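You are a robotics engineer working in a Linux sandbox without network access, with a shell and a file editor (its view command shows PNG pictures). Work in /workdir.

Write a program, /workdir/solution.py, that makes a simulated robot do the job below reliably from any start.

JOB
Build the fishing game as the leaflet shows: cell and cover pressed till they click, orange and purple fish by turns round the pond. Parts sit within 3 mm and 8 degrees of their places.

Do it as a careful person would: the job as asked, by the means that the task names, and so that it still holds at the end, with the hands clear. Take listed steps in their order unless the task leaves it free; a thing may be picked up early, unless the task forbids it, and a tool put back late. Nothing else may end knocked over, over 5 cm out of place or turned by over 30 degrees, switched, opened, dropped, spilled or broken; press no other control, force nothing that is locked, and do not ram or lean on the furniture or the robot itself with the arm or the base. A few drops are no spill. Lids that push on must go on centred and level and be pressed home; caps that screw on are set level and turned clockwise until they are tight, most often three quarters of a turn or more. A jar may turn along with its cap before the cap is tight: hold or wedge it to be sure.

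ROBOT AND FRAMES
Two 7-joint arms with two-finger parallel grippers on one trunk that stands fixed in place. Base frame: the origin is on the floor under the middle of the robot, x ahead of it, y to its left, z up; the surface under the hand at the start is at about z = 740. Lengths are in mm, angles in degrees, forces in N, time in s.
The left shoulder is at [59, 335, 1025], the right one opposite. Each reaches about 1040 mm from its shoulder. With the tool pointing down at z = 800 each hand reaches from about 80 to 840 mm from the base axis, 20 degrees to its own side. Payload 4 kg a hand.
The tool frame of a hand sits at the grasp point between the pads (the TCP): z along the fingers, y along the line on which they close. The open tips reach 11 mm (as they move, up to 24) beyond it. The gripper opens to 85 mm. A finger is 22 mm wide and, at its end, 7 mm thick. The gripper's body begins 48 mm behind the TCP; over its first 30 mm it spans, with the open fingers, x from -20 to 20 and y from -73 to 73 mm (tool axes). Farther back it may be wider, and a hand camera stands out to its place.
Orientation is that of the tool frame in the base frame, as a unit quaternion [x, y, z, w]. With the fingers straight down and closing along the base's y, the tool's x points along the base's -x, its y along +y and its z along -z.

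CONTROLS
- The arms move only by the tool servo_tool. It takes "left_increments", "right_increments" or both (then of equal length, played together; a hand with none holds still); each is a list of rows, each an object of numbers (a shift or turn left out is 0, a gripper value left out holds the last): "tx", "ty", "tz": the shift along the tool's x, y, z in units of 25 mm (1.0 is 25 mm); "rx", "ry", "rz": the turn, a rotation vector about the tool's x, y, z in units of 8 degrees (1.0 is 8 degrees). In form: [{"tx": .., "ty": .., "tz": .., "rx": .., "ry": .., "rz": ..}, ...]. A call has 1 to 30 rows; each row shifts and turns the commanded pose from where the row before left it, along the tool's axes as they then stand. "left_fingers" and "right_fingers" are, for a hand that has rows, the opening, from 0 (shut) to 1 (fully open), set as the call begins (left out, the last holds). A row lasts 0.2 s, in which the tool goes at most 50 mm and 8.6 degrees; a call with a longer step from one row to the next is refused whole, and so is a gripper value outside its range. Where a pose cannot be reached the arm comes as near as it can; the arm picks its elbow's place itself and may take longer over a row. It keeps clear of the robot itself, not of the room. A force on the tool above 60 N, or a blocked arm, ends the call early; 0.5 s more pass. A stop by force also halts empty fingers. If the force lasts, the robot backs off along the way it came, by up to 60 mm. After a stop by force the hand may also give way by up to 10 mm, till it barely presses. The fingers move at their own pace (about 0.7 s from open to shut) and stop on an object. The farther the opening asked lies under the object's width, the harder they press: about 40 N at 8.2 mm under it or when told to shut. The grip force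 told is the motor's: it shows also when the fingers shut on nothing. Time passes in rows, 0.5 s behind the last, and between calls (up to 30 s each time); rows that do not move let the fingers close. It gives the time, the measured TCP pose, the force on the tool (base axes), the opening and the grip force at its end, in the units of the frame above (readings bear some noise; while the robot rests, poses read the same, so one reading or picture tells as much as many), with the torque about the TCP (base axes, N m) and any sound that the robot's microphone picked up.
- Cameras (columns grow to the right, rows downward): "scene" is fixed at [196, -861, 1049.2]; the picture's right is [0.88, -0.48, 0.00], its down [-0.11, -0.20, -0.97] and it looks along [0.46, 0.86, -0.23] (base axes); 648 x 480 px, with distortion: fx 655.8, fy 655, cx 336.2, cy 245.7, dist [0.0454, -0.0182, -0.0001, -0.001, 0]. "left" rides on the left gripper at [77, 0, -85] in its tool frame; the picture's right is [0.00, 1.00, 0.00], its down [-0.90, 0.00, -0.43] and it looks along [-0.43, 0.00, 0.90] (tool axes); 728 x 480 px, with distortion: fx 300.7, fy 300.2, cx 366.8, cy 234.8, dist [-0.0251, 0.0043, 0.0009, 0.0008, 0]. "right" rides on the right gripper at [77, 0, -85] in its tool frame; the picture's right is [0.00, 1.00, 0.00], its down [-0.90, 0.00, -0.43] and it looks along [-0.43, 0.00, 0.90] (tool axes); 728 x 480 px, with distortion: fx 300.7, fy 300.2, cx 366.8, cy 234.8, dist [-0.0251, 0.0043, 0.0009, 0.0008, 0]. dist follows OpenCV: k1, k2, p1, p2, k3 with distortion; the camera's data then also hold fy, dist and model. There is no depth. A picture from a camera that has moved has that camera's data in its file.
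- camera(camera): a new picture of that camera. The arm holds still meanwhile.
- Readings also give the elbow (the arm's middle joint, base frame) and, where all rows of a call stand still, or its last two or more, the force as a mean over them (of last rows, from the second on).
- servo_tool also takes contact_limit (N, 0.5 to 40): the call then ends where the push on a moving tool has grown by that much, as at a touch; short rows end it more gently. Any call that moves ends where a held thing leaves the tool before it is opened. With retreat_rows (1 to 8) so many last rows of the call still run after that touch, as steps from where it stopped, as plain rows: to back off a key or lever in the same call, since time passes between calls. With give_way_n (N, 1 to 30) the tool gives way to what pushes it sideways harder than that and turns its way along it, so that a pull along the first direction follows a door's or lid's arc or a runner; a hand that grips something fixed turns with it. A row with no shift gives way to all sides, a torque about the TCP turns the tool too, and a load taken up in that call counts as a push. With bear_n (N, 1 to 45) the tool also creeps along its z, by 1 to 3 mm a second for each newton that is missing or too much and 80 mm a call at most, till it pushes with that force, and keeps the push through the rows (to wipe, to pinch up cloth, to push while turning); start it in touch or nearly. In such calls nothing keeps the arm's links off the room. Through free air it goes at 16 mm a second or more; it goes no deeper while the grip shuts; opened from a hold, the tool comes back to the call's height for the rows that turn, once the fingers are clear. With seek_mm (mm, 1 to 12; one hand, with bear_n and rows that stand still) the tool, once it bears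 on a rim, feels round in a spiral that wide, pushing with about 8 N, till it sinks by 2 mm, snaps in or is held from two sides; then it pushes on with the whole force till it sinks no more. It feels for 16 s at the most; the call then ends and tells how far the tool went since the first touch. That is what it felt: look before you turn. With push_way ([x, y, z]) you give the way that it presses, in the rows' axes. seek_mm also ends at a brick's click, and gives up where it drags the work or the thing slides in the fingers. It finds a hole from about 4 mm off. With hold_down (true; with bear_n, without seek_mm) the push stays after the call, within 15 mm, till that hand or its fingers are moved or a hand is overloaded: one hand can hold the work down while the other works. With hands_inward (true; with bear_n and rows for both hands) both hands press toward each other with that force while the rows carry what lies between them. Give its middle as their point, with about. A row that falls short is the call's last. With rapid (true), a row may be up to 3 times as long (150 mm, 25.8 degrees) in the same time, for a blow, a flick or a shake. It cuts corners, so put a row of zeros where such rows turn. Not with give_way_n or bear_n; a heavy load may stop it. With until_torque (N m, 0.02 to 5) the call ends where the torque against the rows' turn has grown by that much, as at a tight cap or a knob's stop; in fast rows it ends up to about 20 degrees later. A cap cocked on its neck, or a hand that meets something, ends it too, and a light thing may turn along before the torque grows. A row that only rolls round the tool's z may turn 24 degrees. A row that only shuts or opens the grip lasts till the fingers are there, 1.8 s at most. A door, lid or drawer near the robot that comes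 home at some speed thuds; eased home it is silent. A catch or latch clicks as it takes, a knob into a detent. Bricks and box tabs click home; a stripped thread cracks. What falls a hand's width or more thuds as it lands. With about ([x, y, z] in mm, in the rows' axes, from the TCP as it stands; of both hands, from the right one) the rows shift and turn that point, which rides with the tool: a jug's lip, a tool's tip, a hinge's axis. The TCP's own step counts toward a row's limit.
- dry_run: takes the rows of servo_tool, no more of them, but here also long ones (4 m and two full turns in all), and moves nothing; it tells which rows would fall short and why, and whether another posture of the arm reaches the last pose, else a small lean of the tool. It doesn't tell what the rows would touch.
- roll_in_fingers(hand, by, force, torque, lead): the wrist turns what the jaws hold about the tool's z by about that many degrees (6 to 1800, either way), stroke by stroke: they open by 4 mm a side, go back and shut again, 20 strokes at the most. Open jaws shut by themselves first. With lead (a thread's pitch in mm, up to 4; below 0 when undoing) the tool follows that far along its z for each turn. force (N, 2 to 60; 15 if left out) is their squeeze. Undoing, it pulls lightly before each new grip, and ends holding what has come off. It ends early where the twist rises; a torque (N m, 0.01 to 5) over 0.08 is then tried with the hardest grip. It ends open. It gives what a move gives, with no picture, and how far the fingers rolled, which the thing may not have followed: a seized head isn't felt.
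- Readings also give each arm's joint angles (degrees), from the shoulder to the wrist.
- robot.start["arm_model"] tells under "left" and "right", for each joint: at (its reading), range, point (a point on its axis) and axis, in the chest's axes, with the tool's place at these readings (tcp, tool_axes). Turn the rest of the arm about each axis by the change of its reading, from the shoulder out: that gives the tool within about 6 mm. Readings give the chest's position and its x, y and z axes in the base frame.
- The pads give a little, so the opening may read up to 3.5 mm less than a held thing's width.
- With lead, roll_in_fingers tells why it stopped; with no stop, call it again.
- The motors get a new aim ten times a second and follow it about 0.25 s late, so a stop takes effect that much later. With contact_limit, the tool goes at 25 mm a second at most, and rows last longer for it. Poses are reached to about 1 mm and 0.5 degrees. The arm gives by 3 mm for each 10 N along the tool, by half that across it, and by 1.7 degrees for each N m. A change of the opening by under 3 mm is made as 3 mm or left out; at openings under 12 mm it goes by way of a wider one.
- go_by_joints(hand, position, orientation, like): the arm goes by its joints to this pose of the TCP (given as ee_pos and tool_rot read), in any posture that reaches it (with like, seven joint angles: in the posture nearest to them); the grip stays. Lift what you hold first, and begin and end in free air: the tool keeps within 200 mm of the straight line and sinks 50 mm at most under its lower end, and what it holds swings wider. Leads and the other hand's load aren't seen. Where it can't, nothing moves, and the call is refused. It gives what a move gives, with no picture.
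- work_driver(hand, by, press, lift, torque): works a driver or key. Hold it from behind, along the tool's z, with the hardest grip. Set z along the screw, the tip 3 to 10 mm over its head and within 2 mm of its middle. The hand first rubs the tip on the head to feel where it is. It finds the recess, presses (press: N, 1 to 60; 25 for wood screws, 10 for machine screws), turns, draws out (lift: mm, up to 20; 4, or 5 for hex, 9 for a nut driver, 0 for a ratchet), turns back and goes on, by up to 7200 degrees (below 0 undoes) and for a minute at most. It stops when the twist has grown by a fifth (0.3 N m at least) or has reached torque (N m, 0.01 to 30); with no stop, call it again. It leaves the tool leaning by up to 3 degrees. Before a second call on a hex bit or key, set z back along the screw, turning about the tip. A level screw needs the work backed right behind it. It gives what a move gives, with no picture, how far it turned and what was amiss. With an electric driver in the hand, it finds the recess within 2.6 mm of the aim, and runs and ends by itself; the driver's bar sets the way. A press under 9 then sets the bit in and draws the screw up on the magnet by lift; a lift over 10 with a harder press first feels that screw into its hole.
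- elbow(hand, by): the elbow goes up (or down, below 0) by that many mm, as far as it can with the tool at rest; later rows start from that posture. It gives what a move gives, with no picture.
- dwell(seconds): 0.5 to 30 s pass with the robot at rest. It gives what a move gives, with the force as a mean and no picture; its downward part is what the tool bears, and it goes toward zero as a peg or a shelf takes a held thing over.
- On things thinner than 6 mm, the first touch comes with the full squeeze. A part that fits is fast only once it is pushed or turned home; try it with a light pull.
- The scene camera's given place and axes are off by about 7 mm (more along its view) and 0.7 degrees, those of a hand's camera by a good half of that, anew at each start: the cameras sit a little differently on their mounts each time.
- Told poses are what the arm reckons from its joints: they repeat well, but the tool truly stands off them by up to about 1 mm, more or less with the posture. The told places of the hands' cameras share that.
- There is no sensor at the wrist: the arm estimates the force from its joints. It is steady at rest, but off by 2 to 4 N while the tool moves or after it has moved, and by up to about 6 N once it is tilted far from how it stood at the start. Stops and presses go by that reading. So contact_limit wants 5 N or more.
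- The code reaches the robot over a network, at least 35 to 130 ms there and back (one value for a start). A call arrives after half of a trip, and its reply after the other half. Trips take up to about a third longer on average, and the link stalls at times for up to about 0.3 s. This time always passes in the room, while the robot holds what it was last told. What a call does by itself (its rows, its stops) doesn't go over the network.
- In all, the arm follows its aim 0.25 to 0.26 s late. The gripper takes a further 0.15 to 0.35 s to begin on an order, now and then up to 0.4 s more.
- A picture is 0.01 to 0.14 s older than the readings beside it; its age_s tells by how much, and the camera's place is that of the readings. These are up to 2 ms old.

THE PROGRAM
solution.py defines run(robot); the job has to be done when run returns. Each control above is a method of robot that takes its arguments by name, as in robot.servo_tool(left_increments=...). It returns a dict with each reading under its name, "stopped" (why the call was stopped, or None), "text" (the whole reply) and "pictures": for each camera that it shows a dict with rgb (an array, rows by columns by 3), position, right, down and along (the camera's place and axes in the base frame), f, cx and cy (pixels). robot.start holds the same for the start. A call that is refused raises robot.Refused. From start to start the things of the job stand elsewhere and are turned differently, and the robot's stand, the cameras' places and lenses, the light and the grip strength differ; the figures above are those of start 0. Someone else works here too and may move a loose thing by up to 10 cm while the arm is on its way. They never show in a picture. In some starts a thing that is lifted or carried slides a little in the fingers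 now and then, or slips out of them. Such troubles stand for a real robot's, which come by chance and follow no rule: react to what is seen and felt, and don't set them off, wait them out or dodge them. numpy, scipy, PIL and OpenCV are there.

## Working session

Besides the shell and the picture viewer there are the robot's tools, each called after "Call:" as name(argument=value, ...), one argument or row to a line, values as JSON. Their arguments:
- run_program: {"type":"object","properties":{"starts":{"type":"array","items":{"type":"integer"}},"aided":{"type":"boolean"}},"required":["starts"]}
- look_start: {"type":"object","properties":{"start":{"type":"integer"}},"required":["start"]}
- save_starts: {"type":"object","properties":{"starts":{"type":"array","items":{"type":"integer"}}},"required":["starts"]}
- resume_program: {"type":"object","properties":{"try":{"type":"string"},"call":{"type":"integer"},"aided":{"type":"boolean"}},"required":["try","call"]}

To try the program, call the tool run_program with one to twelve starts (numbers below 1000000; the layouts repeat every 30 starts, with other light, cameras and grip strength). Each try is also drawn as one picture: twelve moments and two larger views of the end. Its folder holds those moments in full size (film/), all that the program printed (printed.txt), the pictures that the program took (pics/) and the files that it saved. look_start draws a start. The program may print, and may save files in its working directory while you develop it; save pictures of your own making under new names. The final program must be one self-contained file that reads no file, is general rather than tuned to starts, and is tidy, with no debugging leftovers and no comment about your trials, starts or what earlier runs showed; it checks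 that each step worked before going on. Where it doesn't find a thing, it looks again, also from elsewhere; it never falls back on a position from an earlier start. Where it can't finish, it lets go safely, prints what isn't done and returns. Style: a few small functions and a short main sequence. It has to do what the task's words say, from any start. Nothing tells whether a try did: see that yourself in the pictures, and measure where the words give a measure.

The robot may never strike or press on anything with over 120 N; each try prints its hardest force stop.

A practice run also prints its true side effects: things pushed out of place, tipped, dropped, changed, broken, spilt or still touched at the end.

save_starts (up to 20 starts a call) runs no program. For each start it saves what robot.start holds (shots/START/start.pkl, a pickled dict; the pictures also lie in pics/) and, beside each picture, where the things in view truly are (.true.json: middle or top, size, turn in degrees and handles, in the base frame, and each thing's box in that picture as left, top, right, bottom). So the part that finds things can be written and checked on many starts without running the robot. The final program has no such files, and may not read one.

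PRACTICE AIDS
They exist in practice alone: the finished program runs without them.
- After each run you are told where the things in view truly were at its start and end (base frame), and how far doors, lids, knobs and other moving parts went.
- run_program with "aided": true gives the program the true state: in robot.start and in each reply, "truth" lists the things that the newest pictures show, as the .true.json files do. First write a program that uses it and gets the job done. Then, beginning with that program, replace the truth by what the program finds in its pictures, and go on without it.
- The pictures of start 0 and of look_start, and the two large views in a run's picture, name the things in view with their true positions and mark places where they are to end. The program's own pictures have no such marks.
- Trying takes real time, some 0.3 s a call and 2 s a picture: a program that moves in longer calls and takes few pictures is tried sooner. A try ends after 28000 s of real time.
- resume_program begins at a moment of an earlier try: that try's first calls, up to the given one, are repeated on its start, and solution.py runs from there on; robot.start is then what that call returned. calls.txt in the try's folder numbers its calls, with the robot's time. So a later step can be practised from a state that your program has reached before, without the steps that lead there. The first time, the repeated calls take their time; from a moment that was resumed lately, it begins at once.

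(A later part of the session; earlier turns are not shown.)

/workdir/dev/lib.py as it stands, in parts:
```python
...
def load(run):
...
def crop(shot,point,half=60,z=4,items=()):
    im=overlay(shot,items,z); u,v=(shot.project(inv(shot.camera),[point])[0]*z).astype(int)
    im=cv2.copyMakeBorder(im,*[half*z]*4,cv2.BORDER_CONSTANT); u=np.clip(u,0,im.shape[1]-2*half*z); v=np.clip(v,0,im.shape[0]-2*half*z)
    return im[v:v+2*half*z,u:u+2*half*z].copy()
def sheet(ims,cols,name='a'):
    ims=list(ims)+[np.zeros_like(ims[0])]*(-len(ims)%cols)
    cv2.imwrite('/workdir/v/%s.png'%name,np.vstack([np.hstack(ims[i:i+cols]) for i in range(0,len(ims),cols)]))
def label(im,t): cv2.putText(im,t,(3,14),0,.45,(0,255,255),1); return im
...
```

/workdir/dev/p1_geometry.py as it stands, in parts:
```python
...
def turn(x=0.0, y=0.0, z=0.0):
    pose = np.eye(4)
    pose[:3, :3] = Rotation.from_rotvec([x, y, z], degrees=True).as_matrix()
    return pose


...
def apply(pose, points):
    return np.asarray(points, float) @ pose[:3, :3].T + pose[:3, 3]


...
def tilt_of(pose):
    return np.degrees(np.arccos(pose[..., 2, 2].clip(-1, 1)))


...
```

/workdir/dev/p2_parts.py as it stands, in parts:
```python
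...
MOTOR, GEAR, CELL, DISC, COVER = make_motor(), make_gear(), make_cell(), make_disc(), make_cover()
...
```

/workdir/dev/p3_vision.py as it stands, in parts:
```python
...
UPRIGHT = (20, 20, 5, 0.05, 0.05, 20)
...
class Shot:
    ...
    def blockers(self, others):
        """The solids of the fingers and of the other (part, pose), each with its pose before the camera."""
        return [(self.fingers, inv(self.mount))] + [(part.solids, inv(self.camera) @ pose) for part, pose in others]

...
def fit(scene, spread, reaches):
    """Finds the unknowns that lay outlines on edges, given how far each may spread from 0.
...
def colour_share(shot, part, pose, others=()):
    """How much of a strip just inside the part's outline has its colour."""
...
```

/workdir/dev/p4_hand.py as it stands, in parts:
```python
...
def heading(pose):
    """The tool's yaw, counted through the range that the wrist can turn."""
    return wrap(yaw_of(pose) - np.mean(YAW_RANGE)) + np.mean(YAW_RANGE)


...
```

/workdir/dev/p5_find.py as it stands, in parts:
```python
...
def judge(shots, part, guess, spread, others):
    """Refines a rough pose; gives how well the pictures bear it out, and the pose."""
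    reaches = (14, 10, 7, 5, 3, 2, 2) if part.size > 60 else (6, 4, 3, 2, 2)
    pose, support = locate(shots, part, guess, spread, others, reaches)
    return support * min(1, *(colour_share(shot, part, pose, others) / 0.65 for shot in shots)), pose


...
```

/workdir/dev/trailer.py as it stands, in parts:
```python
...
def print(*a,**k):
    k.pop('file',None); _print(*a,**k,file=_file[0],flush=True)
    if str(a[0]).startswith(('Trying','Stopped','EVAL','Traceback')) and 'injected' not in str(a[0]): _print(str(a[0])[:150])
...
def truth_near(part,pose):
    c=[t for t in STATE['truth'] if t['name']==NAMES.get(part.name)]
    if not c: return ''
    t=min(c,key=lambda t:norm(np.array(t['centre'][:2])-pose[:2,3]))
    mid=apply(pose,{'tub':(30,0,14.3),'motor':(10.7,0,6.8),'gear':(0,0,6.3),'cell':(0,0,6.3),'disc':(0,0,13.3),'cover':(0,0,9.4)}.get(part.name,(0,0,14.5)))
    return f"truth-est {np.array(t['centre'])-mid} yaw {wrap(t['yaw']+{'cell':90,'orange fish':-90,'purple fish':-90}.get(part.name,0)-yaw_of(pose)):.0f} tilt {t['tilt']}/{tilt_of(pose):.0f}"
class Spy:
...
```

Call:
run_program(
  starts=[100,131,162,193,224,255,286,317,348,379,410,441],
  aided=true,
)

```text
start 100: the program ran to its end; ended at 906 s after 503 calls; force stops 0; side effects: none; picture: runs/021_start100/film.png
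truly, at the start (base frame, mm): game tub middle [598.0, -141.0, 755.0], turned -83.0 degrees; game motor middle [465.0, -251.0, 748.0], turned 10.0 degrees; drive gear middle [516.0, -330.0, 747.0], turned -65.0 degrees; pond disc middle [522.0, 68.0, 754.0], turned -66.0 degrees; orange fish middle [730.0, 140.0, 759.0], turned -140.0 degrees; purple fish middle [730.0, 8.0, 759.0], turned -115.0 degrees; orange fish middle [730.0, 96.0, 759.0], turned -90.0 degrees; purple fish middle [730.0, -36.0, 759.0], turned -65.0 degrees; orange fish middle [730.0, 52.0, 759.0], turned -40.0 degrees; purple fish middle [730.0, -80.0, 759.0], turned -15.0 degrees; red cell middle [570.0, -436.0, 747.0], turned -105.0 degrees; motor cover middle [672.0, -329.0, 750.0], turned -75.0 degrees; black lever middle [575.0, 289.0, 763.0], turned -90.0 degrees; white plunger middle [575.0, 340.0, 757.0], turned 90.0 degrees; labelled cover middle [675.0, 315.0, 754.0], turned -90.0 degrees; fishing game leaflet middle [882.0, -233.0, 873.0], turned -90.0 degrees
truly, at the end (base frame, mm): game tub middle [599.0, -142.0, 755.0], turned -83.0 degrees; game motor middle [594.0, -209.0, 754.0], turned 5.0 degrees; drive gear middle [605.0, -191.0, 759.0], turned -69.0 degrees; pond disc middle [595.0, -112.0, 766.0], turned -83.0 degrees; orange fish middle [631.0, -86.0, 761.0], turned 122.0 degrees; purple fish middle [590.0, -68.0, 761.0], turned -176.0 degrees; orange fish middle [555.0, -95.0, 761.0], turned -111.0 degrees; purple fish middle [561.0, -138.0, 761.0], turned -54.0 degrees; orange fish middle [601.0, -157.0, 761.0], turned 10.0 degrees; purple fish middle [636.0, -130.0, 761.0], turned 69.0 degrees; motor cover middle [608.0, -212.0, 760.0], turned -83.0 degrees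; fishing game leaflet middle [882.0, -233.0, 873.0], turned -90.0 degrees; white plunger middle [575.0, 340.0, 757.0], turned 90.0 degrees; black lever middle [575.0, 289.0, 763.0], turned -90.0 degrees; open housing middle [615.0, 480.0, 754.0], turned -90.0 degrees; labelled cover middle [675.0, 315.0, 754.0], turned -90.0 degrees
Trying again: stopped in row 7 (right hand): the held thing left the tool; the commanded pose is now the measured one.
Trying again: the orange fish is no longer where it was.
EVAL ok mot 1.4/-2/0 gea 0.4/0/0 cel 0.4/0/0 dis 0.4/0/0 cov 0.4/0/0 ora 0.6/-5/0 pur 0.6/-3/0 ora 0.2/2/0 pur 1.1/-1/0 ora 1.1/3/0 pur 0.6/2/0

start 131: the program ran to its end; ended at 657 s after 349 calls; force stops 0; side effects: none; picture: runs/021_start131/film.png
truly, at the start (base frame, mm): game tub middle [572.0, -116.0, 755.0], turned -122.0 degrees; game motor middle [547.0, -284.0, 748.0], turned 20.0 degrees; drive gear middle [600.0, -358.0, 747.0], turned -56.0 degrees; pond disc middle [548.0, 125.0, 754.0], turned -76.0 degrees; orange fish middle [730.0, 140.0, 759.0], turned -140.0 degrees; orange fish middle [730.0, 96.0, 759.0], turned -90.0 degrees; purple fish middle [730.0, -36.0, 759.0], turned -65.0 degrees; orange fish middle [730.0, 52.0, 759.0], turned -40.0 degrees; purple fish middle [730.0, -80.0, 759.0], turned -15.0 degrees; red cell middle [596.0, -429.0, 747.0], turned -82.0 degrees; motor cover middle [738.0, -338.0, 750.0], turned -124.0 degrees; black lever middle [575.0, 289.0, 763.0], turned -90.0 degrees; white plunger middle [575.0, 340.0, 757.0], turned 90.0 degrees; labelled cover middle [675.0, 315.0, 754.0], turned -90.0 degrees; open housing middle [615.0, 480.0, 754.0], turned -90.0 degrees
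truly, at the end (base frame, mm): game tub middle [572.0, -116.0, 755.0], turned -122.0 degrees; drive gear middle [546.0, -158.0, 759.0], turned -98.0 degrees; pond disc middle [588.0, -90.0, 766.0], turned -62.0 degrees; orange fish middle [568.0, -52.0, 761.0], turned -149.0 degrees; purple fish middle [544.0, -89.0, 761.0], turned -95.0 degrees; orange fish middle [633.0, -92.0, 761.0], turned 89.0 degrees; purple fish middle [609.0, -129.0, 761.0], turned 27.0 degrees; orange fish middle [564.0, -128.0, 761.0], turned -34.0 degrees; purple fish middle [612.0, -53.0, 761.0], turned 148.0 degrees; motor cover middle [535.0, -176.0, 760.0], turned -122.0 degrees; fishing game leaflet middle [885.0, -37.0, 873.0], turned -94.0 degrees; white plunger middle [575.0, 340.0, 757.0], turned 90.0 degrees; black lever middle [575.0, 289.0, 763.0], turned -90.0 degrees; open housing middle [615.0, 480.0, 754.0], turned -90.0 degrees
EVAL ok mot 0.6/0/0 gea 0.4/0/0 cel 0.4/0/0 dis 0.6/0/0 cov 0.4/0/0 ora 0.8/3/0 pur 0.1/-3/0 ora 1.1/1/0 pur 0.6/-1/0 ora 0.6/-2/0 pur 0.8/0/0

start 162: the program ran to its end; ended at 645 s after 352 calls; force stops 0; side effects: none; picture: runs/021_start162/film.png
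truly, at the start (base frame, mm): game tub middle [600.0, -121.0, 755.0], turned -88.0 degrees; game motor middle [577.0, -287.0, 748.0], turned -10.0 degrees; drive gear middle [469.0, -321.0, 747.0], turned -106.0 degrees; pond disc middle [595.0, 116.0, 754.0], turned -114.0 degrees; orange fish middle [730.0, 140.0, 759.0], turned -140.0 degrees; purple fish middle [730.0, 8.0, 759.0], turned -115.0 degrees; orange fish middle [730.0, 96.0, 759.0], turned -90.0 degrees; purple fish middle [730.0, -36.0, 759.0], turned -65.0 degrees; orange fish middle [730.0, 52.0, 759.0], turned -40.0 degrees; purple fish middle [730.0, -80.0, 759.0], turned -15.0 degrees; red cell middle [651.0, -415.0, 747.0], turned -50.0 degrees; motor cover middle [668.0, -307.0, 750.0], turned -102.0 degrees; black lever middle [575.0, 289.0, 763.0], turned -90.0 degrees; white plunger middle [575.0, 340.0, 757.0], turned 90.0 degrees; labelled cover middle [675.0, 315.0, 754.0], turned -90.0 degrees
truly, at the end (base frame, mm): game tub middle [605.0, -59.0, 755.0], turned -90.0 degrees; game motor middle [590.0, -125.0, 754.0], turned 0.0 degrees; drive gear middle [605.0, -109.0, 759.0], turned -120.0 degrees; pond disc middle [605.0, -30.0, 766.0], turned -90.0 degrees; orange fish middle [567.0, -7.0, 761.0], turned -118.0 degrees; purple fish middle [567.0, -52.0, 761.0], turned -62.0 degrees; orange fish middle [605.0, -74.0, 761.0], turned 2.0 degrees; purple fish middle [643.0, -51.0, 761.0], turned 59.0 degrees; orange fish middle [643.0, -8.0, 761.0], turned 119.0 degrees; purple fish middle [605.0, 15.0, 761.0], turned -178.0 degrees; red cell middle [606.0, -147.0, 754.0], turned -91.0 degrees; motor cover middle [604.0, -130.0, 760.0], turned -91.0 degrees; fishing game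 leaflet middle [899.0, -70.0, 873.0], turned -82.0 degrees; black lever middle [575.0, 289.0, 763.0], turned -90.0 degrees; white plunger middle [575.0, 340.0, 757.0], turned 90.0 degrees; open housing middle [615.0, 480.0, 754.0], turned -90.0 degrees
Trying again: the views of the tub do not agree.
EVAL ok mot 1.6/0/0 gea 1.0/0/0 cel 1.4/-1/0 dis 1.0/0/0 cov 1.1/-1/0 ora 0.1/2/0 pur 1.0/-2/0 ora 1.0/2/0 pur 0.1/-1/0 ora 1.0/-1/0 pur 0.0/2/0

start 193: the program ran to its end; ended at 603 s after 343 calls; force stops 0; side effects: none; picture: runs/021_start193/film.png
truly, at the start (base frame, mm): game tub middle [576.0, -116.0, 755.0], turned -98.0 degrees; game motor middle [541.0, -282.0, 748.0], turned 8.0 degrees; drive gear middle [468.0, -268.0, 747.0], turned -112.0 degrees; pond disc middle [530.0, 124.0, 754.0], turned -108.0 degrees; orange fish middle [730.0, 140.0, 759.0], turned -140.0 degrees; purple fish middle [730.0, 8.0, 759.0], turned -115.0 degrees; orange fish middle [730.0, 96.0, 759.0], turned -90.0 degrees; purple fish middle [730.0, -36.0, 759.0], turned -65.0 degrees; orange fish middle [730.0, 52.0, 759.0], turned -40.0 degrees; purple fish middle [730.0, -80.0, 759.0], turned -15.0 degrees; red cell middle [621.0, -436.0, 747.0], turned -82.0 degrees; motor cover middle [673.0, -304.0, 750.0], turned -74.0 degrees; black lever middle [575.0, 289.0, 763.0], turned -90.0 degrees; white plunger middle [575.0, 340.0, 757.0], turned 90.0 degrees; labelled cover middle [675.0, 315.0, 754.0], turned -90.0 degrees; open housing middle [615.0, 480.0, 754.0], turned -90.0 degrees
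truly, at the end (base frame, mm): game tub middle [576.0, -116.0, 755.0], turned -98.0 degrees; game motor middle [554.0, -179.0, 754.0], turned -8.0 degrees; drive gear middle [569.0, -165.0, 759.0], turned -135.0 degrees; pond disc middle [581.0, -87.0, 766.0], turned -98.0 degrees; orange fish middle [546.0, -60.0, 761.0], turned -127.0 degrees; purple fish middle [540.0, -104.0, 761.0], turned -69.0 degrees; orange fish middle [575.0, -130.0, 761.0], turned -8.0 degrees; purple fish middle [616.0, -114.0, 761.0], turned 51.0 degrees; orange fish middle [621.0, -70.0, 761.0], turned 112.0 degrees; purple fish middle [587.0, -43.0, 761.0], turned 174.0 degrees; motor cover middle [566.0, -186.0, 760.0], turned -98.0 degrees; fishing game leaflet middle [888.0, -39.0, 873.0], turned -86.0 degrees; white plunger middle [575.0, 340.0, 757.0], turned 90.0 degrees; black lever middle [575.0, 289.0, 763.0], turned -90.0 degrees; open housing middle [615.0, 480.0, 754.0], turned -90.0 degrees
EVAL ok mot 1.2/0/0 gea 0.5/0/0 cel 0.5/0/0 dis 1.1/0/0 cov 0.2/0/0 ora 0.9/1/0 pur 1.4/-1/0 ora 1.0/0/0 pur 1.3/-1/0 ora 0.2/0/0 pur 0.8/2/0

start 224: the program ran to its end; ended at 652 s after 350 calls; force stops 0; side effects: none; picture: runs/021_start224/film.png
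truly, at the start (base frame, mm): game tub middle [592.0, -116.0, 755.0], turned -95.0 degrees; game motor middle [514.0, -273.0, 748.0], turned 26.0 degrees; drive gear middle [444.0, -318.0, 747.0], turned -71.0 degrees; pond disc middle [589.0, 88.0, 754.0], turned -75.0 degrees; orange fish middle [730.0, 140.0, 759.0], turned -140.0 degrees; purple fish middle [730.0, 8.0, 759.0], turned -115.0 degrees; orange fish middle [730.0, 96.0, 759.0], turned -90.0 degrees; purple fish middle [730.0, -36.0, 759.0], turned -65.0 degrees; orange fish middle [730.0, 52.0, 759.0], turned -40.0 degrees; purple fish middle [730.0, -80.0, 759.0], turned -15.0 degrees; red cell middle [675.0, -413.0, 747.0], turned -107.0 degrees; motor cover middle [735.0, -333.0, 750.0], turned -80.0 degrees; black lever middle [575.0, 289.0, 763.0], turned -90.0 degrees; white plunger middle [575.0, 340.0, 757.0], turned 90.0 degrees; labelled cover middle [675.0, 315.0, 754.0], turned -90.0 degrees
truly, at the end (base frame, mm): game tub middle [592.0, -116.0, 755.0], turned -95.0 degrees; game motor middle [573.0, -179.0, 754.0], turned -4.0 degrees; drive gear middle [588.0, -165.0, 759.0], turned -85.0 degrees; pond disc middle [595.0, -86.0, 766.0], turned -95.0 degrees; orange fish middle [560.0, -61.0, 761.0], turned -125.0 degrees; purple fish middle [555.0, -106.0, 761.0], turned -66.0 degrees; orange fish middle [591.0, -130.0, 761.0], turned -4.0 degrees; purple fish middle [632.0, -112.0, 761.0], turned 55.0 degrees; orange fish middle [635.0, -67.0, 761.0], turned 116.0 degrees; purple fish middle [599.0, -42.0, 761.0], turned 176.0 degrees; red cell middle [587.0, -203.0, 754.0], turned -95.0 degrees; motor cover middle [586.0, -186.0, 760.0], turned -95.0 degrees; fishing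 game leaflet middle [894.0, -42.0, 873.0], turned -86.0 degrees; white plunger middle [575.0, 340.0, 757.0], turned 90.0 degrees; black lever middle [575.0, 289.0, 763.0], turned -90.0 degrees; open housing middle [615.0, 480.0, 754.0], turned -90.0 degrees
EVAL ok mot 0.8/1/0 gea 0.3/0/0 cel 0.6/0/0 dis 0.4/0/0 cov 0.4/0/0 ora 1.4/0/0 pur 1.3/-1/0 ora 0.2/1/0 pur 1.5/0/0 ora 0.7/1/0 pur 0.6/1/0

start 255: the program ran to its end; ended at 657 s after 352 calls; force stops 0; side effects: none; picture: runs/021_start255/film.png
truly, at the start (base frame, mm): game tub middle [592.0, -119.0, 755.0], turned -84.0 degrees; game motor middle [546.0, -285.0, 748.0], turned 3.0 degrees; drive gear middle [487.0, -270.0, 747.0], turned -74.0 degrees; pond disc middle [584.0, 111.0, 754.0], turned -103.0 degrees; orange fish middle [730.0, 140.0, 759.0], turned -140.0 degrees; purple fish middle [730.0, 8.0, 759.0], turned -115.0 degrees; orange fish middle [730.0, 96.0, 759.0], turned -90.0 degrees; purple fish middle [730.0, -36.0, 759.0], turned -65.0 degrees; orange fish middle [730.0, 52.0, 759.0], turned -40.0 degrees; purple fish middle [730.0, -80.0, 759.0], turned -15.0 degrees; red cell middle [469.0, -344.0, 747.0], turned -118.0 degrees; motor cover middle [682.0, -318.0, 750.0], turned -59.0 degrees; black lever middle [575.0, 289.0, 763.0], turned -90.0 degrees; white plunger middle [575.0, 340.0, 757.0], turned 90.0 degrees; labelled cover middle [675.0, 315.0, 754.0], turned -90.0 degrees; open housing middle [615.0, 480.0, 754.0], turned -90.0 degrees
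truly, at the end (base frame, mm): game tub middle [593.0, -119.0, 755.0], turned -84.0 degrees; drive gear middle [598.0, -169.0, 759.0], turned -88.0 degrees; pond disc middle [590.0, -90.0, 766.0], turned -85.0 degrees; orange fish middle [551.0, -72.0, 761.0], turned -114.0 degrees; purple fish middle [587.0, -46.0, 761.0], turned -176.0 degrees; orange fish middle [594.0, -135.0, 761.0], turned 5.0 degrees; purple fish middle [554.0, -116.0, 761.0], turned -55.0 degrees; orange fish middle [626.0, -65.0, 761.0], turned 124.0 degrees; purple fish middle [631.0, -108.0, 761.0], turned 68.0 degrees; motor cover middle [600.0, -190.0, 760.0], turned -84.0 degrees; fishing game leaflet middle [892.0, -113.0, 873.0], turned -94.0 degrees; white plunger middle [575.0, 340.0, 757.0], turned 90.0 degrees; black lever middle [575.0, 289.0, 763.0], turned -90.0 degrees; open housing middle [615.0, 480.0, 754.0], turned -90.0 degrees
Trying again: the motor is no longer where it was.
EVAL ok mot 1.1/0/0 gea 1.3/0/0 cel 0.6/0/0 dis 0.8/-1/0 cov 0.9/0/0 ora 1.5/0/0 pur 1.8/-2/0 ora 2.1/-1/0 pur 1.0/-1/0 ora 1.8/-2/0 pur 1.3/2/0

start 286: the program ran to its end; ended at 645 s after 345 calls; force stops 0; side effects: none; picture: runs/021_start286/film.png
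truly, at the start (base frame, mm): game tub middle [586.0, -116.0, 755.0], turned -91.0 degrees; game motor middle [566.0, -283.0, 748.0], turned 9.0 degrees; drive gear middle [470.0, -305.0, 747.0], turned -55.0 degrees; pond disc middle [576.0, 114.0, 754.0], turned -79.0 degrees; orange fish middle [730.0, 140.0, 759.0], turned -140.0 degrees; purple fish middle [730.0, 8.0, 759.0], turned -115.0 degrees; orange fish middle [730.0, 96.0, 759.0], turned -90.0 degrees; purple fish middle [730.0, -36.0, 759.0], turned -65.0 degrees; orange fish middle [730.0, 52.0, 759.0], turned -40.0 degrees; purple fish middle [730.0, -80.0, 759.0], turned -15.0 degrees; red cell middle [462.0, -373.0, 747.0], turned -66.0 degrees; motor cover middle [658.0, -295.0, 750.0], turned -70.0 degrees; black lever middle [575.0, 289.0, 763.0], turned -90.0 degrees; white plunger middle [575.0, 340.0, 757.0], turned 90.0 degrees; labelled cover middle [675.0, 315.0, 754.0], turned -90.0 degrees; open housing middle [615.0, 480.0, 754.0], turned -90.0 degrees
truly, at the end (base frame, mm): game tub middle [586.0, -117.0, 755.0], turned -90.0 degrees; game motor middle [572.0, -184.0, 754.0], turned -2.0 degrees; drive gear middle [586.0, -167.0, 759.0], turned -67.0 degrees; pond disc middle [586.0, -88.0, 766.0], turned -90.0 degrees; orange fish middle [548.0, -67.0, 761.0], turned -120.0 degrees; purple fish middle [548.0, -110.0, 761.0], turned -61.0 degrees; orange fish middle [587.0, -132.0, 761.0], turned 1.0 degrees; purple fish middle [625.0, -109.0, 761.0], turned 60.0 degrees; orange fish middle [624.0, -66.0, 761.0], turned 121.0 degrees; purple fish middle [586.0, -44.0, 761.0], turned -179.0 degrees; motor cover middle [586.0, -188.0, 760.0], turned -90.0 degrees; fishing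 game leaflet middle [894.0, -1.0, 873.0], turned -83.0 degrees; white plunger middle [575.0, 340.0, 757.0], turned 90.0 degrees; black lever middle [575.0, 289.0, 763.0], turned -90.0 degrees; open housing middle [615.0, 480.0, 754.0], turned -90.0 degrees
EVAL ok mot 2.2/-2/0 gea 1.0/0/0 cel 1.0/0/0 dis 1.0/0/0 cov 0.4/0/0 ora 2.0/0/0 pur 1.0/-1/0 ora 1.4/1/0 pur 0.9/0/0 ora 1.0/1/0 pur 1.0/1/0

start 317: the program ran to its end; ended at 726 s after 391 calls; force stops 0; side effects: none; picture: runs/021_start317/film.png
truly, at the start (base frame, mm): game tub middle [572.0, -103.0, 755.0], turned -86.0 degrees; game motor middle [618.0, -251.0, 748.0], turned 20.0 degrees; drive gear middle [543.0, -382.0, 747.0], turned -102.0 degrees; pond disc middle [503.0, 109.0, 754.0], turned -101.0 degrees; orange fish middle [730.0, 140.0, 759.0], turned -140.0 degrees; purple fish middle [730.0, 8.0, 759.0], turned -115.0 degrees; orange fish middle [730.0, 96.0, 759.0], turned -90.0 degrees; purple fish middle [730.0, -36.0, 759.0], turned -65.0 degrees; orange fish middle [730.0, 52.0, 759.0], turned -40.0 degrees; purple fish middle [730.0, -80.0, 759.0], turned -15.0 degrees; red cell middle [692.0, -425.0, 747.0], turned -69.0 degrees; motor cover middle [690.0, -358.0, 750.0], turned -87.0 degrees; black lever middle [575.0, 289.0, 763.0], turned -90.0 degrees; white plunger middle [575.0, 340.0, 757.0], turned 90.0 degrees; labelled cover middle [675.0, 315.0, 754.0], turned -90.0 degrees; open housing middle [615.0, 480.0, 754.0], turned -90.0 degrees
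truly, at the end (base frame, mm): game tub middle [527.0, -136.0, 755.0], turned -82.0 degrees; game motor middle [523.0, -203.0, 754.0], turned 8.0 degrees; drive gear middle [534.0, -185.0, 759.0], turned -103.0 degrees; pond disc middle [523.0, -107.0, 766.0], turned -82.0 degrees; orange fish middle [482.0, -90.0, 761.0], turned -110.0 degrees; purple fish middle [516.0, -63.0, 761.0], turned -168.0 degrees; orange fish middle [530.0, -150.0, 761.0], turned 10.0 degrees; purple fish middle [488.0, -133.0, 761.0], turned -54.0 degrees; orange fish middle [558.0, -79.0, 761.0], turned 128.0 degrees; purple fish middle [563.0, -123.0, 761.0], turned 69.0 degrees; motor cover middle [536.0, -206.0, 760.0], turned -82.0 degrees; white plunger middle [575.0, 340.0, 757.0], turned 90.0 degrees; black lever middle [575.0, 289.0, 763.0], turned -90.0 degrees; open housing middle [615.0, 480.0, 754.0], turned -90.0 degrees; fishing game leaflet middle [930.0, -23.0, 873.0], turned -90.0 degrees
Trying again: the views of the tub do not agree.
EVAL ok mot 1.2/0/0 gea 0.5/0/0 cel 0.1/-1/0 dis 0.7/0/0 cov 0.8/0/0 ora 0.2/2/0 pur 0.8/4/0 ora 1.1/2/0 pur 0.4/-2/0 ora 0.5/0/0 pur 0.7/1/0

start 348: the program ran to its end; ended at 939 s after 465 calls; force stops 0; side effects: none; picture: runs/021_start348/film.png
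truly, at the start (base frame, mm): game tub middle [591.0, -125.0, 755.0], turned -105.0 degrees; game motor middle [629.0, -305.0, 748.0], turned 9.0 degrees; drive gear middle [524.0, -323.0, 747.0], turned -80.0 degrees; pond disc middle [580.0, 110.0, 754.0], turned -90.0 degrees; orange fish middle [730.0, 140.0, 759.0], turned -140.0 degrees; purple fish middle [730.0, 8.0, 759.0], turned -115.0 degrees; orange fish middle [730.0, 96.0, 759.0], turned -90.0 degrees; purple fish middle [730.0, -36.0, 759.0], turned -65.0 degrees; orange fish middle [730.0, 52.0, 759.0], turned -40.0 degrees; purple fish middle [730.0, -80.0, 759.0], turned -15.0 degrees; red cell middle [661.0, -433.0, 747.0], turned -94.0 degrees; motor cover middle [653.0, -372.0, 750.0], turned -95.0 degrees; black lever middle [575.0, 289.0, 763.0], turned -90.0 degrees; white plunger middle [575.0, 340.0, 757.0], turned 90.0 degrees; labelled cover middle [675.0, 315.0, 754.0], turned -90.0 degrees
truly, at the end (base frame, mm): game tub middle [554.0, -88.0, 755.0], turned -106.0 degrees; game motor middle [523.0, -148.0, 754.0], turned -15.0 degrees; drive gear middle [541.0, -136.0, 759.0], turned -107.0 degrees; pond disc middle [562.0, -60.0, 766.0], turned -106.0 degrees; orange fish middle [532.0, -29.0, 761.0], turned -136.0 degrees; purple fish middle [520.0, -71.0, 761.0], turned -77.0 degrees; orange fish middle [550.0, -103.0, 761.0], turned -15.0 degrees; purple fish middle [593.0, -91.0, 761.0], turned 44.0 degrees; orange fish middle [605.0, -49.0, 761.0], turned 105.0 degrees; purple fish middle [574.0, -18.0, 761.0], turned 165.0 degrees; red cell middle [532.0, -173.0, 754.0], turned -106.0 degrees; motor cover middle [535.0, -157.0, 760.0], turned -106.0 degrees; fishing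 game leaflet middle [899.0, -104.0, 873.0], turned -89.0 degrees; white plunger middle [575.0, 340.0, 757.0], turned 90.0 degrees; black lever middle [575.0, 289.0, 763.0], turned -90.0 degrees; open housing middle [615.0, 480.0, 754.0], turned -90.0 degrees
Trying again: the views of the tub do not agree.
EVAL ok mot 1.6/1/0 gea 1.0/0/0 cel 0.8/0/0 dis 0.9/0/0 cov 1.2/0/0 ora 1.5/0/0 pur 1.3/-1/0 ora 1.5/1/0 pur 0.2/0/0 ora 0.5/1/0 pur 1.2/1/0

start 379: the program ran to its end; ended at 705 s after 380 calls; force stops 0; side effects: none; picture: runs/021_start379/film.png
truly, at the start (base frame, mm): game tub middle [598.0, -118.0, 755.0], turned -100.0 degrees; game motor middle [567.0, -293.0, 748.0], turned -11.0 degrees; drive gear middle [459.0, -201.0, 747.0], turned -95.0 degrees; pond disc middle [546.0, 107.0, 754.0], turned -107.0 degrees; orange fish middle [730.0, 140.0, 759.0], turned -140.0 degrees; purple fish middle [730.0, 8.0, 759.0], turned -115.0 degrees; orange fish middle [730.0, 96.0, 759.0], turned -90.0 degrees; purple fish middle [730.0, -36.0, 759.0], turned -65.0 degrees; orange fish middle [730.0, 52.0, 759.0], turned -40.0 degrees; purple fish middle [730.0, -80.0, 759.0], turned -15.0 degrees; red cell middle [499.0, -325.0, 747.0], turned -70.0 degrees; motor cover middle [676.0, -353.0, 750.0], turned -124.0 degrees; black lever middle [575.0, 289.0, 763.0], turned -90.0 degrees; white plunger middle [575.0, 340.0, 757.0], turned 90.0 degrees; labelled cover middle [675.0, 315.0, 754.0], turned -90.0 degrees; open housing middle [615.0, 480.0, 754.0], turned -90.0 degrees
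truly, at the end (base frame, mm): game tub middle [599.0, -118.0, 755.0], turned -100.0 degrees; game motor middle [574.0, -180.0, 754.0], turned -10.0 degrees; drive gear middle [590.0, -166.0, 759.0], turned -133.0 degrees; pond disc middle [604.0, -89.0, 766.0], turned -99.0 degrees; orange fish middle [570.0, -61.0, 761.0], turned -130.0 degrees; purple fish middle [563.0, -104.0, 761.0], turned -70.0 degrees; orange fish middle [597.0, -132.0, 761.0], turned -9.0 degrees; purple fish middle [638.0, -116.0, 761.0], turned 51.0 degrees; orange fish middle [646.0, -73.0, 761.0], turned 111.0 degrees; purple fish middle [611.0, -45.0, 761.0], turned 172.0 degrees; motor cover middle [587.0, -188.0, 760.0], turned -100.0 degrees; fishing game leaflet middle [908.0, -158.0, 873.0], turned -92.0 degrees; white plunger middle [575.0, 340.0, 757.0], turned 90.0 degrees; black lever middle [575.0, 289.0, 763.0], turned -90.0 degrees; open housing middle [615.0, 480.0, 754.0], turned -90.0 degrees
Trying again: stopped in row 8 (right hand): the held thing left the tool; the commanded pose is now the measured one.
EVAL ok mot 0.7/0/0 gea 0.6/0/0 cel 0.2/1/0 dis 0.6/1/0 cov 0.5/0/0 ora 1.0/0/0 pur 0.5/0/0 ora 0.5/1/0 pur 0.7/1/0 ora 0.6/1/0 pur 0.9/2/0

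start 410: the program ran to its end; ended at 650 s after 343 calls; force stops 0; side effects: none; picture: runs/021_start410/film.png
truly, at the start (base frame, mm): game tub middle [576.0, -115.0, 755.0], turned -74.0 degrees; game motor middle [573.0, -276.0, 748.0], turned -36.0 degrees; drive gear middle [421.0, -307.0, 747.0], turned -87.0 degrees; pond disc middle [509.0, 123.0, 754.0], turned -119.0 degrees; orange fish middle [730.0, 140.0, 759.0], turned -140.0 degrees; purple fish middle [730.0, 8.0, 759.0], turned -115.0 degrees; orange fish middle [730.0, 96.0, 759.0], turned -90.0 degrees; purple fish middle [730.0, -36.0, 759.0], turned -65.0 degrees; orange fish middle [730.0, 52.0, 759.0], turned -40.0 degrees; purple fish middle [730.0, -80.0, 759.0], turned -15.0 degrees; red cell middle [498.0, -373.0, 747.0], turned -74.0 degrees; motor cover middle [699.0, -327.0, 750.0], turned -83.0 degrees; black lever middle [575.0, 289.0, 763.0], turned -90.0 degrees; white plunger middle [575.0, 340.0, 757.0], turned 90.0 degrees; labelled cover middle [675.0, 315.0, 754.0], turned -90.0 degrees; open housing middle [615.0, 480.0, 754.0], turned -90.0 degrees
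truly, at the end (base frame, mm): game tub middle [577.0, -115.0, 755.0], turned -74.0 degrees; game motor middle [582.0, -182.0, 754.0], turned 16.0 degrees; drive gear middle [590.0, -163.0, 759.0], turned -88.0 degrees; pond disc middle [569.0, -87.0, 766.0], turned -134.0 degrees; orange fish middle [527.0, -77.0, 761.0], turned -103.0 degrees; purple fish middle [539.0, -119.0, 761.0], turned -44.0 degrees; orange fish middle [581.0, -129.0, 761.0], turned 16.0 degrees; purple fish middle [557.0, -44.0, 761.0], turned -166.0 degrees; orange fish middle [599.0, -56.0, 761.0], turned 136.0 degrees; purple fish middle [612.0, -98.0, 761.0], turned 79.0 degrees; motor cover middle [596.0, -184.0, 760.0], turned -74.0 degrees; fishing game leaflet middle [863.0, -46.0, 873.0], turned -89.0 degrees; white plunger middle [575.0, 340.0, 757.0], turned 90.0 degrees; black lever middle [575.0, 289.0, 763.0], turned -90.0 degrees; open housing middle [615.0, 480.0, 754.0], turned -90.0 degrees; labelled cover middle [675.0, 315.0, 754.0], turned -90.0 degrees
EVAL ok mot 1.1/0/0 gea 1.0/0/0 cel 0.9/0/0 dis 0.9/0/0 cov 1.2/0/0 ora 1.8/1/0 pur 1.5/0/0 ora 0.6/0/0 pur 0.4/-2/0 ora 1.5/0/0 pur 1.3/3/0

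start 441: the program ran to its end; ended at 643 s after 360 calls; force stops 0; side effects: none; picture: runs/021_start441/film.png
truly, at the start (base frame, mm): game tub middle [568.0, -113.0, 755.0], turned -104.0 degrees; game motor middle [483.0, -279.0, 748.0], turned 5.0 degrees; drive gear middle [520.0, -342.0, 747.0], turned -59.0 degrees; pond disc middle [506.0, 116.0, 754.0], turned -78.0 degrees; orange fish middle [730.0, 140.0, 759.0], turned -140.0 degrees; purple fish middle [730.0, 8.0, 759.0], turned -115.0 degrees; orange fish middle [730.0, 96.0, 759.0], turned -90.0 degrees; purple fish middle [730.0, -36.0, 759.0], turned -65.0 degrees; orange fish middle [730.0, 52.0, 759.0], turned -40.0 degrees; purple fish middle [730.0, -80.0, 759.0], turned -15.0 degrees; red cell middle [538.0, -410.0, 747.0], turned -119.0 degrees; motor cover middle [698.0, -294.0, 750.0], turned -120.0 degrees; black lever middle [575.0, 289.0, 763.0], turned -90.0 degrees; white plunger middle [575.0, 340.0, 757.0], turned 90.0 degrees; labelled cover middle [675.0, 315.0, 754.0], turned -90.0 degrees
truly, at the end (base frame, mm): game tub middle [569.0, -111.0, 755.0], turned -104.0 degrees; game motor middle [540.0, -171.0, 754.0], turned -13.0 degrees; drive gear middle [557.0, -159.0, 759.0], turned -93.0 degrees; pond disc middle [576.0, -83.0, 766.0], turned -104.0 degrees; orange fish middle [544.0, -52.0, 761.0], turned -133.0 degrees; purple fish middle [534.0, -95.0, 761.0], turned -76.0 degrees; orange fish middle [565.0, -126.0, 761.0], turned -13.0 degrees; purple fish middle [607.0, -113.0, 761.0], turned 47.0 degrees; orange fish middle [618.0, -71.0, 761.0], turned 104.0 degrees; purple fish middle [587.0, -40.0, 761.0], turned 168.0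 degrees; red cell middle [550.0, -197.0, 754.0], turned -104.0 degrees; motor cover middle [552.0, -180.0, 760.0], turned -104.0 degrees; fishing game leaflet middle [889.0, -86.0, 873.0], turned -96.0 degrees; white plunger middle [575.0, 340.0, 757.0], turned 90.0 degrees; black lever middle [575.0, 289.0, 763.0], turned -90.0 degrees; open housing middle [615.0, 480.0, 754.0], turned -90.0 degrees
Trying again: stopped in row 6 (right hand): the held thing left the tool; the commanded pose is now the measured one.
EVAL ok mot 0.7/1/0 gea 0.5/0/0 cel 1.1/0/0 dis 1.1/0/0 cov 0.5/0/0 ora 0.9/1/0 pur 1.0/-2/0 ora 1.5/1/0 pur 1.1/1/0 ora 1.4/-2/0 pur 0.8/2/0
```

```bash
cd /workdir/runs; for s in 100 379 441; do echo "--- $s"; n=$(grep -n "held thing left" 021_start$s/log.txt | head -1 | cut -d: -f1); sed -n "$((n-3)),$((n+42))p" 021_start$s/log.txt | grep "measure\|plan\|picked\|Trying\|==" | cut -c1-125 | sed 's/truth-est//' | head -$([ $s = 100 ] && echo 20 || echo 7); done; echo; grep -c "set_down done" 021_*/log.txt | tr '\n' ' '; grep "==\|plan" 021_start348/log.txt | cut -c1-100 | tail -22
```

```text
--- 100
    plan cost 55 goal [553.65 -95.2  746.47 157.67] tilt 0 width 24 leans 22 22
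    picked: tool yaw 39 lean 22 gap 24.1
    STOP stopped in row 7 (right hand): the held thing left the tool; the commanded pose is now the measured one call 186 ['i
Trying again: stopped in row 7 (right hand): the held thing left the tool; the commanded pose is now the measured one.
    measure #58 orange fish q=0.71 [ 653.22   56.67  752.89 -149.66]  [-0.48 -0.76 -0.48] yaw -2 tilt 90/92 RUMMAGED
    plan cost 387 goal [ 402.73 -425.15  752.81   77.8 ] tilt 90 width 31 leans 4 0
    picked: tool yaw 117 lean 4 gap 31.2
    measure #63 orange fish q=0.80 [ 401.09 -424.65  752.86   77.43]  [ 0.54  0.55 -0.67] yaw -1 tilt 90/91 
    plan cost 235 goal [ 406. -410.  741.  -15.] tilt 0 width 24 leans 46 45
    picked: tool yaw 76 lean 45 gap 24.1
    measure #67 orange fish q=0.82 [ 407.01 -410.44  739.88  -18.92]  [-0.07  0.28  0.62] yaw -2 tilt 0/1 
    plan cost 1 goal [629.18 -85.02 746.45  37.67] tilt 0 width 24 leans 1 0
    picked: tool yaw -4 lean 1 gap 24.1
    measure #71 orange fish q=0.78 [627.06 -84.39 747.28 -85.89]  [ 1.64 -0.46 -0.72] yaw 122 tilt 0/5 
    plan cost 6 goal [ 600.35 -155.43  746.31  -82.29] tilt 0 width 24 leans 5 0
    picked: tool yaw 34 lean 5 gap 24.1
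    measure #75 orange fish q=0.86 [ 600.87 -156.69  746.2    42.97]  [-0.05  0.84  0.34] yaw -3 tilt 0/5 
    plan cost 6 goal [629.28 -85.2  746.58  37.68] tilt 0 width 24 leans 5 0
    picked: tool yaw 58 lean 5 gap 24.1
    measure #79 orange fish q=0.76 [628.04 -85.39 746.47 -78.84]  [ 0.87 -0.33  0.07] yaw 114 tilt 0/4 
--- 379
    plan cost 1 goal [ 585.13 -204.69  747.82  -10.06] tilt 0 width 14 leans 0 0
    picked: tool yaw 20 lean 0 gap 14.3
    STOP stopped in row 8 (right hand): the held thing left the tool; the commanded pose is now the measured one call 92 ['in
Trying again: stopped in row 8 (right hand): the held thing left the tool; the commanded pose is now the measured one.
    measure #33 cell q=0.82 [ 563.02 -224.28  740.61   -3.24]  [-0.02  0.28  0.09] yaw -62 tilt 90/0 RUMMAGED
    plan cost 182 goal [ 584.96 -204.7   747.78  -10.03] tilt 0 width 14 leans 25 2
    plan cost 103 goal [ 414.   -418.5   740.92  -90.  ] tilt 0 width 50 leans 0 0
--- 441
    plan cost 1 goal [ 555.55 -160.6   752.48 -103.87] tilt 0 width 10 leans 0 0
    picked: tool yaw 10 lean 1 gap 9.3
    STOP stopped in row 6 (right hand): the held thing left the tool; the commanded pose is now the measured one call 58 ['in
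Trying again: stopped in row 6 (right hand): the held thing left the tool; the commanded pose is now the measured one.
    measure #20 gear q=0.67 [ 530.28 -291.93  740.67   -8.07]  [ 0.72 -0.07  0.03] yaw -57 tilt 0/0 RUMMAGED
    plan cost 1 goal [ 555.55 -160.6   752.48 -103.87] tilt 0 width 10 leans 0 0
    picked: tool yaw 16 lean 0 gap 9.9

021_start100/log.txt:2 021_start131/log.txt:0 021_start162/log.txt:0 021_start193/log.txt:0 021_start224/log.txt:0 021_start255/log.txt:0 021_start286/log.txt:0 021_start317/log.txt:0 021_start348/log.txt:3 021_start379/log.txt:1 021_start410/log.txt:0 021_start441/log.txt:0 == disc t=497.0 call 225
    plan cost 1 goal [ 561.55  -60.09  753.32 -105.86] tilt 0 width 22 leans 0 0
== cover t=541.4 call 251
    plan cost 2 goal [ 534.22 -156.55  751.99 -105.78] tilt 0 width 59 leans 0 0
== orange fish t=603.6 call 289
    plan cost 54 goal [531.06 -28.53 746.82 134.38] tilt 0 width 24 leans 22 22
== orange fish t=649.0 call 313
    plan cost 48 goal [ 550.24 -102.35  746.24 -105.66] tilt 0 width 24 leans 18 20
== orange fish t=696.0 call 337
    plan cost 36 goal [604.45 -49.01 746.47  14.42] tilt 0 width 24 leans 14 14
== purple fish t=742.4 call 361
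    plan cost 23 goal [ 519.52  -71.11  746.52 -165.66] tilt 0 width 24 leans 10 10
== purple fish t=786.7 call 387
    plan cost 19 goal [592.86 -91.32 746.44 -45.64] tilt 0 width 24 leans 6 6
== purple fish t=829.7 call 411
    plan cost 13 goal [573.81 -17.8  746.58  74.36] tilt 0 width 24 leans 4 4
== orange fish t=878.7 call 436
== orange fish t=885.4 call 440
== orange fish t=892.5 call 444
== purple fish t=899.6 call 448
== purple fish t=908.9 call 452
== purple fish t=918.2 call 456
```

```bash
cd /workdir/runs; sed -n '/#79 /,/== purple/p' 021_start100/log.txt | grep "measure\|plan\|Trying\|==" | cut -c1-125 | sed 's/truth-est//' | head -14; sed -n '/== motor/,/== disc/p' 021_start348/log.txt | grep "measure\|plan\|Trying\|==" | cut -c1-125 | sed 's/truth-est//'; cd ../dev; cat > t31.py <<'E'
from lib import *
L=load(sys.argv[1]); ims=[]; c=np.array(eval(sys.argv[2]),float)
for i in map(int,sys.argv[3:]):
    ims.append(label(crop(L[i][1],c,45,4),f"{i}"))
sheet(ims,4)
E
python t31.py 021_start100 "(628,-85,762)" 70 71 78 79
```

```text
    measure #79 orange fish q=0.76 [628.04 -85.39 746.47 -78.84]  [ 0.87 -0.33  0.07] yaw 114 tilt 0/4 
    plan cost 5 goal [ 600.41 -156.05  746.31  -82.45] tilt 0 width 24 leans 4 0
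    measure #83 orange fish q=0.87 [ 602.19 -157.21  746.14   35.  ]  [-0.76  0.26  0.4 ] yaw -3 tilt 0/4 
    plan cost 6 goal [629.49 -85.66 746.54  37.66] tilt 0 width 24 leans 4 0
    measure #87 orange fish q=0.83 [635.36 -86.89 739.64 -60.52]  [-6.37  1.82  6.86] yaw 95 tilt 0/0 
    plan cost 147 goal [ 600.55 -156.29  746.28  -82.51] tilt 0 width 24 leans 0 0
    plan cost 246 goal [ 402. -386.  741.  -90.] tilt 0 width 24 leans 0 0
Trying again: the orange fish is no longer where it was.
    measure #91 orange fish q=0.80 [628.19 -84.38 745.95  34.92]  [-0.2  -0.28  0.59] yaw -1 tilt 0/4 RUMMAGED
== orange fish t=594.6 call 330
    measure #94 orange fish q=0.74 [729.89  96.27 744.15 177.89]  [ 0.11 -0.27  0.35] yaw 2 tilt 0/0 
    plan cost 43 goal [554.37 -96.07 746.45 157.69] tilt 0 width 24 leans 18 18
    measure #98 orange fish q=0.82 [552.05 -95.11 746.43 159.65]  [0.76 0.18 0.12] yaw 0 tilt 0/5 
== orange fish t=638.2 call 354
== motor t=80.7 call 31
    measure #16 motor q=0.89 [ 618.17 -306.34  740.02    8.91]  [ 0.34 -0.29  1.04] yaw 0 tilt 0/1 
    plan cost 5 goal [ 511.03 -145.16  747.37  -15.6 ] tilt 0 width 24 leans 1 0
    measure #20 motor q=0.51 [ 509.92 -152.36  755.69  171.73]  [-0.03  0.68 -0.93] yaw 173 tilt 0/98 RUMMAGED
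    plan cost 392 goal [ 393.27 -436.23  750.67   29.38] tilt 90 width 24 leans 3 5
    measure #25 motor q=0.86 [ 395.24 -428.12  740.31  -14.78]  [ 0.42 -0.15  0.88] yaw -0 tilt 0/0 
    plan cost 4 goal [ 511.13 -145.29  747.76  -15.63] tilt 0 width 24 leans 0 0
    measure #29 motor q=0.56 [ 508.97 -152.05  755.53  173.08]  [-0.1   0.45 -0.83] yaw 172 tilt 0/98 RUMMAGED
    plan cost 392 goal [ 427.16 -455.9   750.67   27.93] tilt 90 width 24 leans 3 5
    measure #34 motor q=0.88 [ 430.03 -448.84  740.4   -16.16]  [-0.31 -0.18  0.8 ] yaw 0 tilt 0/0 
    plan cost 4 goal [ 511.31 -145.46  747.63  -15.42] tilt 0 width 24 leans 0 0
    measure #38 motor q=0.57 [ 509.82 -152.01  755.17  174.33]  [ 0.04  0.4  -0.52] yaw 171 tilt 0/98 RUMMAGED
    plan cost 392 goal [ 387.25 -436.17  750.67   29.12] tilt 90 width 24 leans 3 5
    measure #43 motor q=0.88 [ 389.92 -428.86  739.92  -14.58]  [-0.27 -0.44  1.28] yaw 1 tilt 0/0 
    plan cost 4 goal [ 511.48 -145.44  747.58  -15.43] tilt 0 width 24 leans 0 0
    measure #47 motor q=0.57 [ 512.04 -145.75  747.83  -15.05]  [ 0.66  0.58 -0.66] yaw 0 tilt 0/0 RUMMAGED
== gear t=376.6 call 166
    measure #50 gear q=0.63 [ 523.51 -323.05  740.75  -12.65]  [ 0.5   0.05 -0.05] yaw -67 tilt 0/0 RUMMAGED
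    plan cost 2 goal [ 539.92 -136.57  752.8  -105.55] tilt 0 width 10 leans 0 0
    measure #54 gear q=0.69 [ 539.99 -136.14  752.67 -101.75]  [0.01 0.16 0.03] yaw -5 tilt 0/0 
== cell t=437.8 call 190
    measure #57 cell q=0.89 [ 660.9  -432.67  740.59   -3.94]  [ 0.1  -0.33  0.11] yaw -0 tilt 0/0 
    plan cost 2 goal [ 531.75 -173.55  747.69  -15.51] tilt 0 width 14 leans 0 0
    measure #61 cell q=0.95 [ 531.38 -173.    751.91  -15.92]  [ 0.62 -0.   -0.21] yaw -0 tilt 1/0 
    measure #64 cell q=0.85 [ 531.37 -173.12  747.97  -16.44]  [ 0.63  0.12 -0.27] yaw 0 tilt 9/0 
== disc t=497.0 call 225
```

View /workdir/v/a.png

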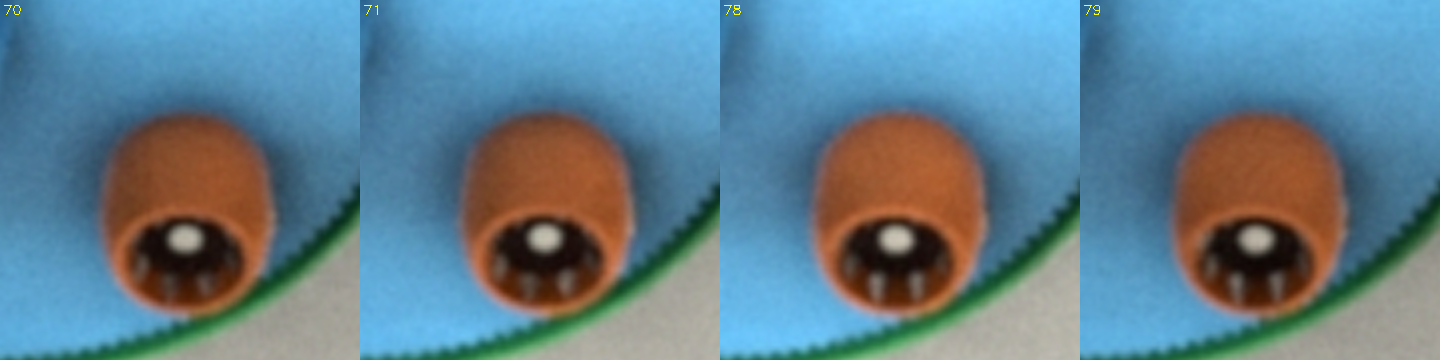

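```bash
cd /workdir/dev; cat dbg_draw.py | head -20; cat > t32.py <<'E'
from lib import *
L=load('021_start100')
for i in list(range(62,95)):
    e=L.raw[i]; print(i,e[0].split('/')[-1][:6],'%.0f/%.0f'%(heading(e[2]),tilt_of(e[2]@turn(y=180))),end=' | ')
L=load('021_start348'); ims=[]
for i in (19,20,46,47):
    e=L[i]; pose=e[4]@MOTOR.seat
    if i in (19,46):
        shots=[L[i][1],L[i+1][1]]; q,p=judge(shots,MOTOR,pose,UPRIGHT,[])
        x,c=fit(lambda x:[(s,MOTOR,inv(s.camera)@p,s.blockers([])) for s in shots],[1],(2,)); print('\n',q,[k.tolist() for k in c],[colour_share(s,MOTOR,p) for s in shots])
    ims.append(crop(e[1],apply(p,MOTOR.middle),55,3,[(MOTOR,p)]))
sheet(ims,4)
E
python t32.py
```

```text
def overlay(shot, items, z=2):
    """items: (part, pose, others)"""
    im = cv2.resize(shot.rgb[:, :, ::-1], None, fx=z, fy=z, interpolation=cv2.INTER_CUBIC)
    tc = inv(shot.camera)
    for part, pose, others in items:
        view = tc @ pose
        bl = [(shot.fingers, inv(shot.mount))] + [(o.solids, tc @ p) for o, p in others]
        for ch, solids in part.outlines:
            pts, n = visible_outline(shot, part, solids, view, bl)
            if not len(pts): continue
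            uv = shot.project(view, pts); e, ok = nearest_edges(shot, ch, uv, n, 2)
            ok = ok & (np.abs(((e - uv) * n).sum(1)) < 1.2)
            for p, k in zip(uv, ok):
                cv2.circle(im, tuple(np.round(((p + .5) * z - .5) * 16).astype(int).tolist()), 12, (255, 255, 0) if k else (255, 0, 255), -1, cv2.LINE_AA, 4)
    return im
62 find -57/15 | 63 find 212/15 | 64 pick 77/46 | 65 set_do 30/45 | 66 find 42/15 | 67 find 132/15 | 68 pick -4/1 | 69 aim 53/0 | 70 find -14/12 | 71 find -14/12 | 72 pick 34/5 | 73 aim 38/0 | 74 find 53/15 | 75 find 143/15 | 76 pick 58/5 | 77 aim 53/0 | 78 find -13/12 | 79 find -13/12 | 80 pick 26/4 | 81 aim 22/0 | 82 find 52/15 | 83 find 143/15 | 84 pick 65/4 | 85 aim 68/0 | 86 find -13/12 | 87 find -13/12 | 88 find_s 0/0 | 89 pick 29/0 | 90 find 74/15 | 91 find 165/12 | 92 find 30/0 | 93 find -12/21 | 94 find 77/21 | 
 0.3741981468282253 [[[76, 89], [7, 34], [70, 73], [43, 45]], [[44, 69], [44, 62], [72, 72], [35, 41]]] [np.float64(0.651685393258427), np.float64(0.30434782608695654)]Traceback (most recent call last):
  File "/workdir/dev/t32.py", line 11, in <module>
    ims.append(crop(e[1],apply(p,MOTOR.middle),55,3,[(MOTOR,p)]))
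               ~~~~^^^^^^^^^^^^^^^^^^^^^^^^^^^^^^^^^^^^^^^^^^^^^
  File "/workdir/dev/lib.py", line 18, in crop
    im=overlay(shot,items,z); u,v=(shot.project(inv(shot.camera),[point])[0]*z).astype(int)
  File "<string>", line 1147, in overlay
ValueError: not enough values to unpack (expected 3, got 2)
```

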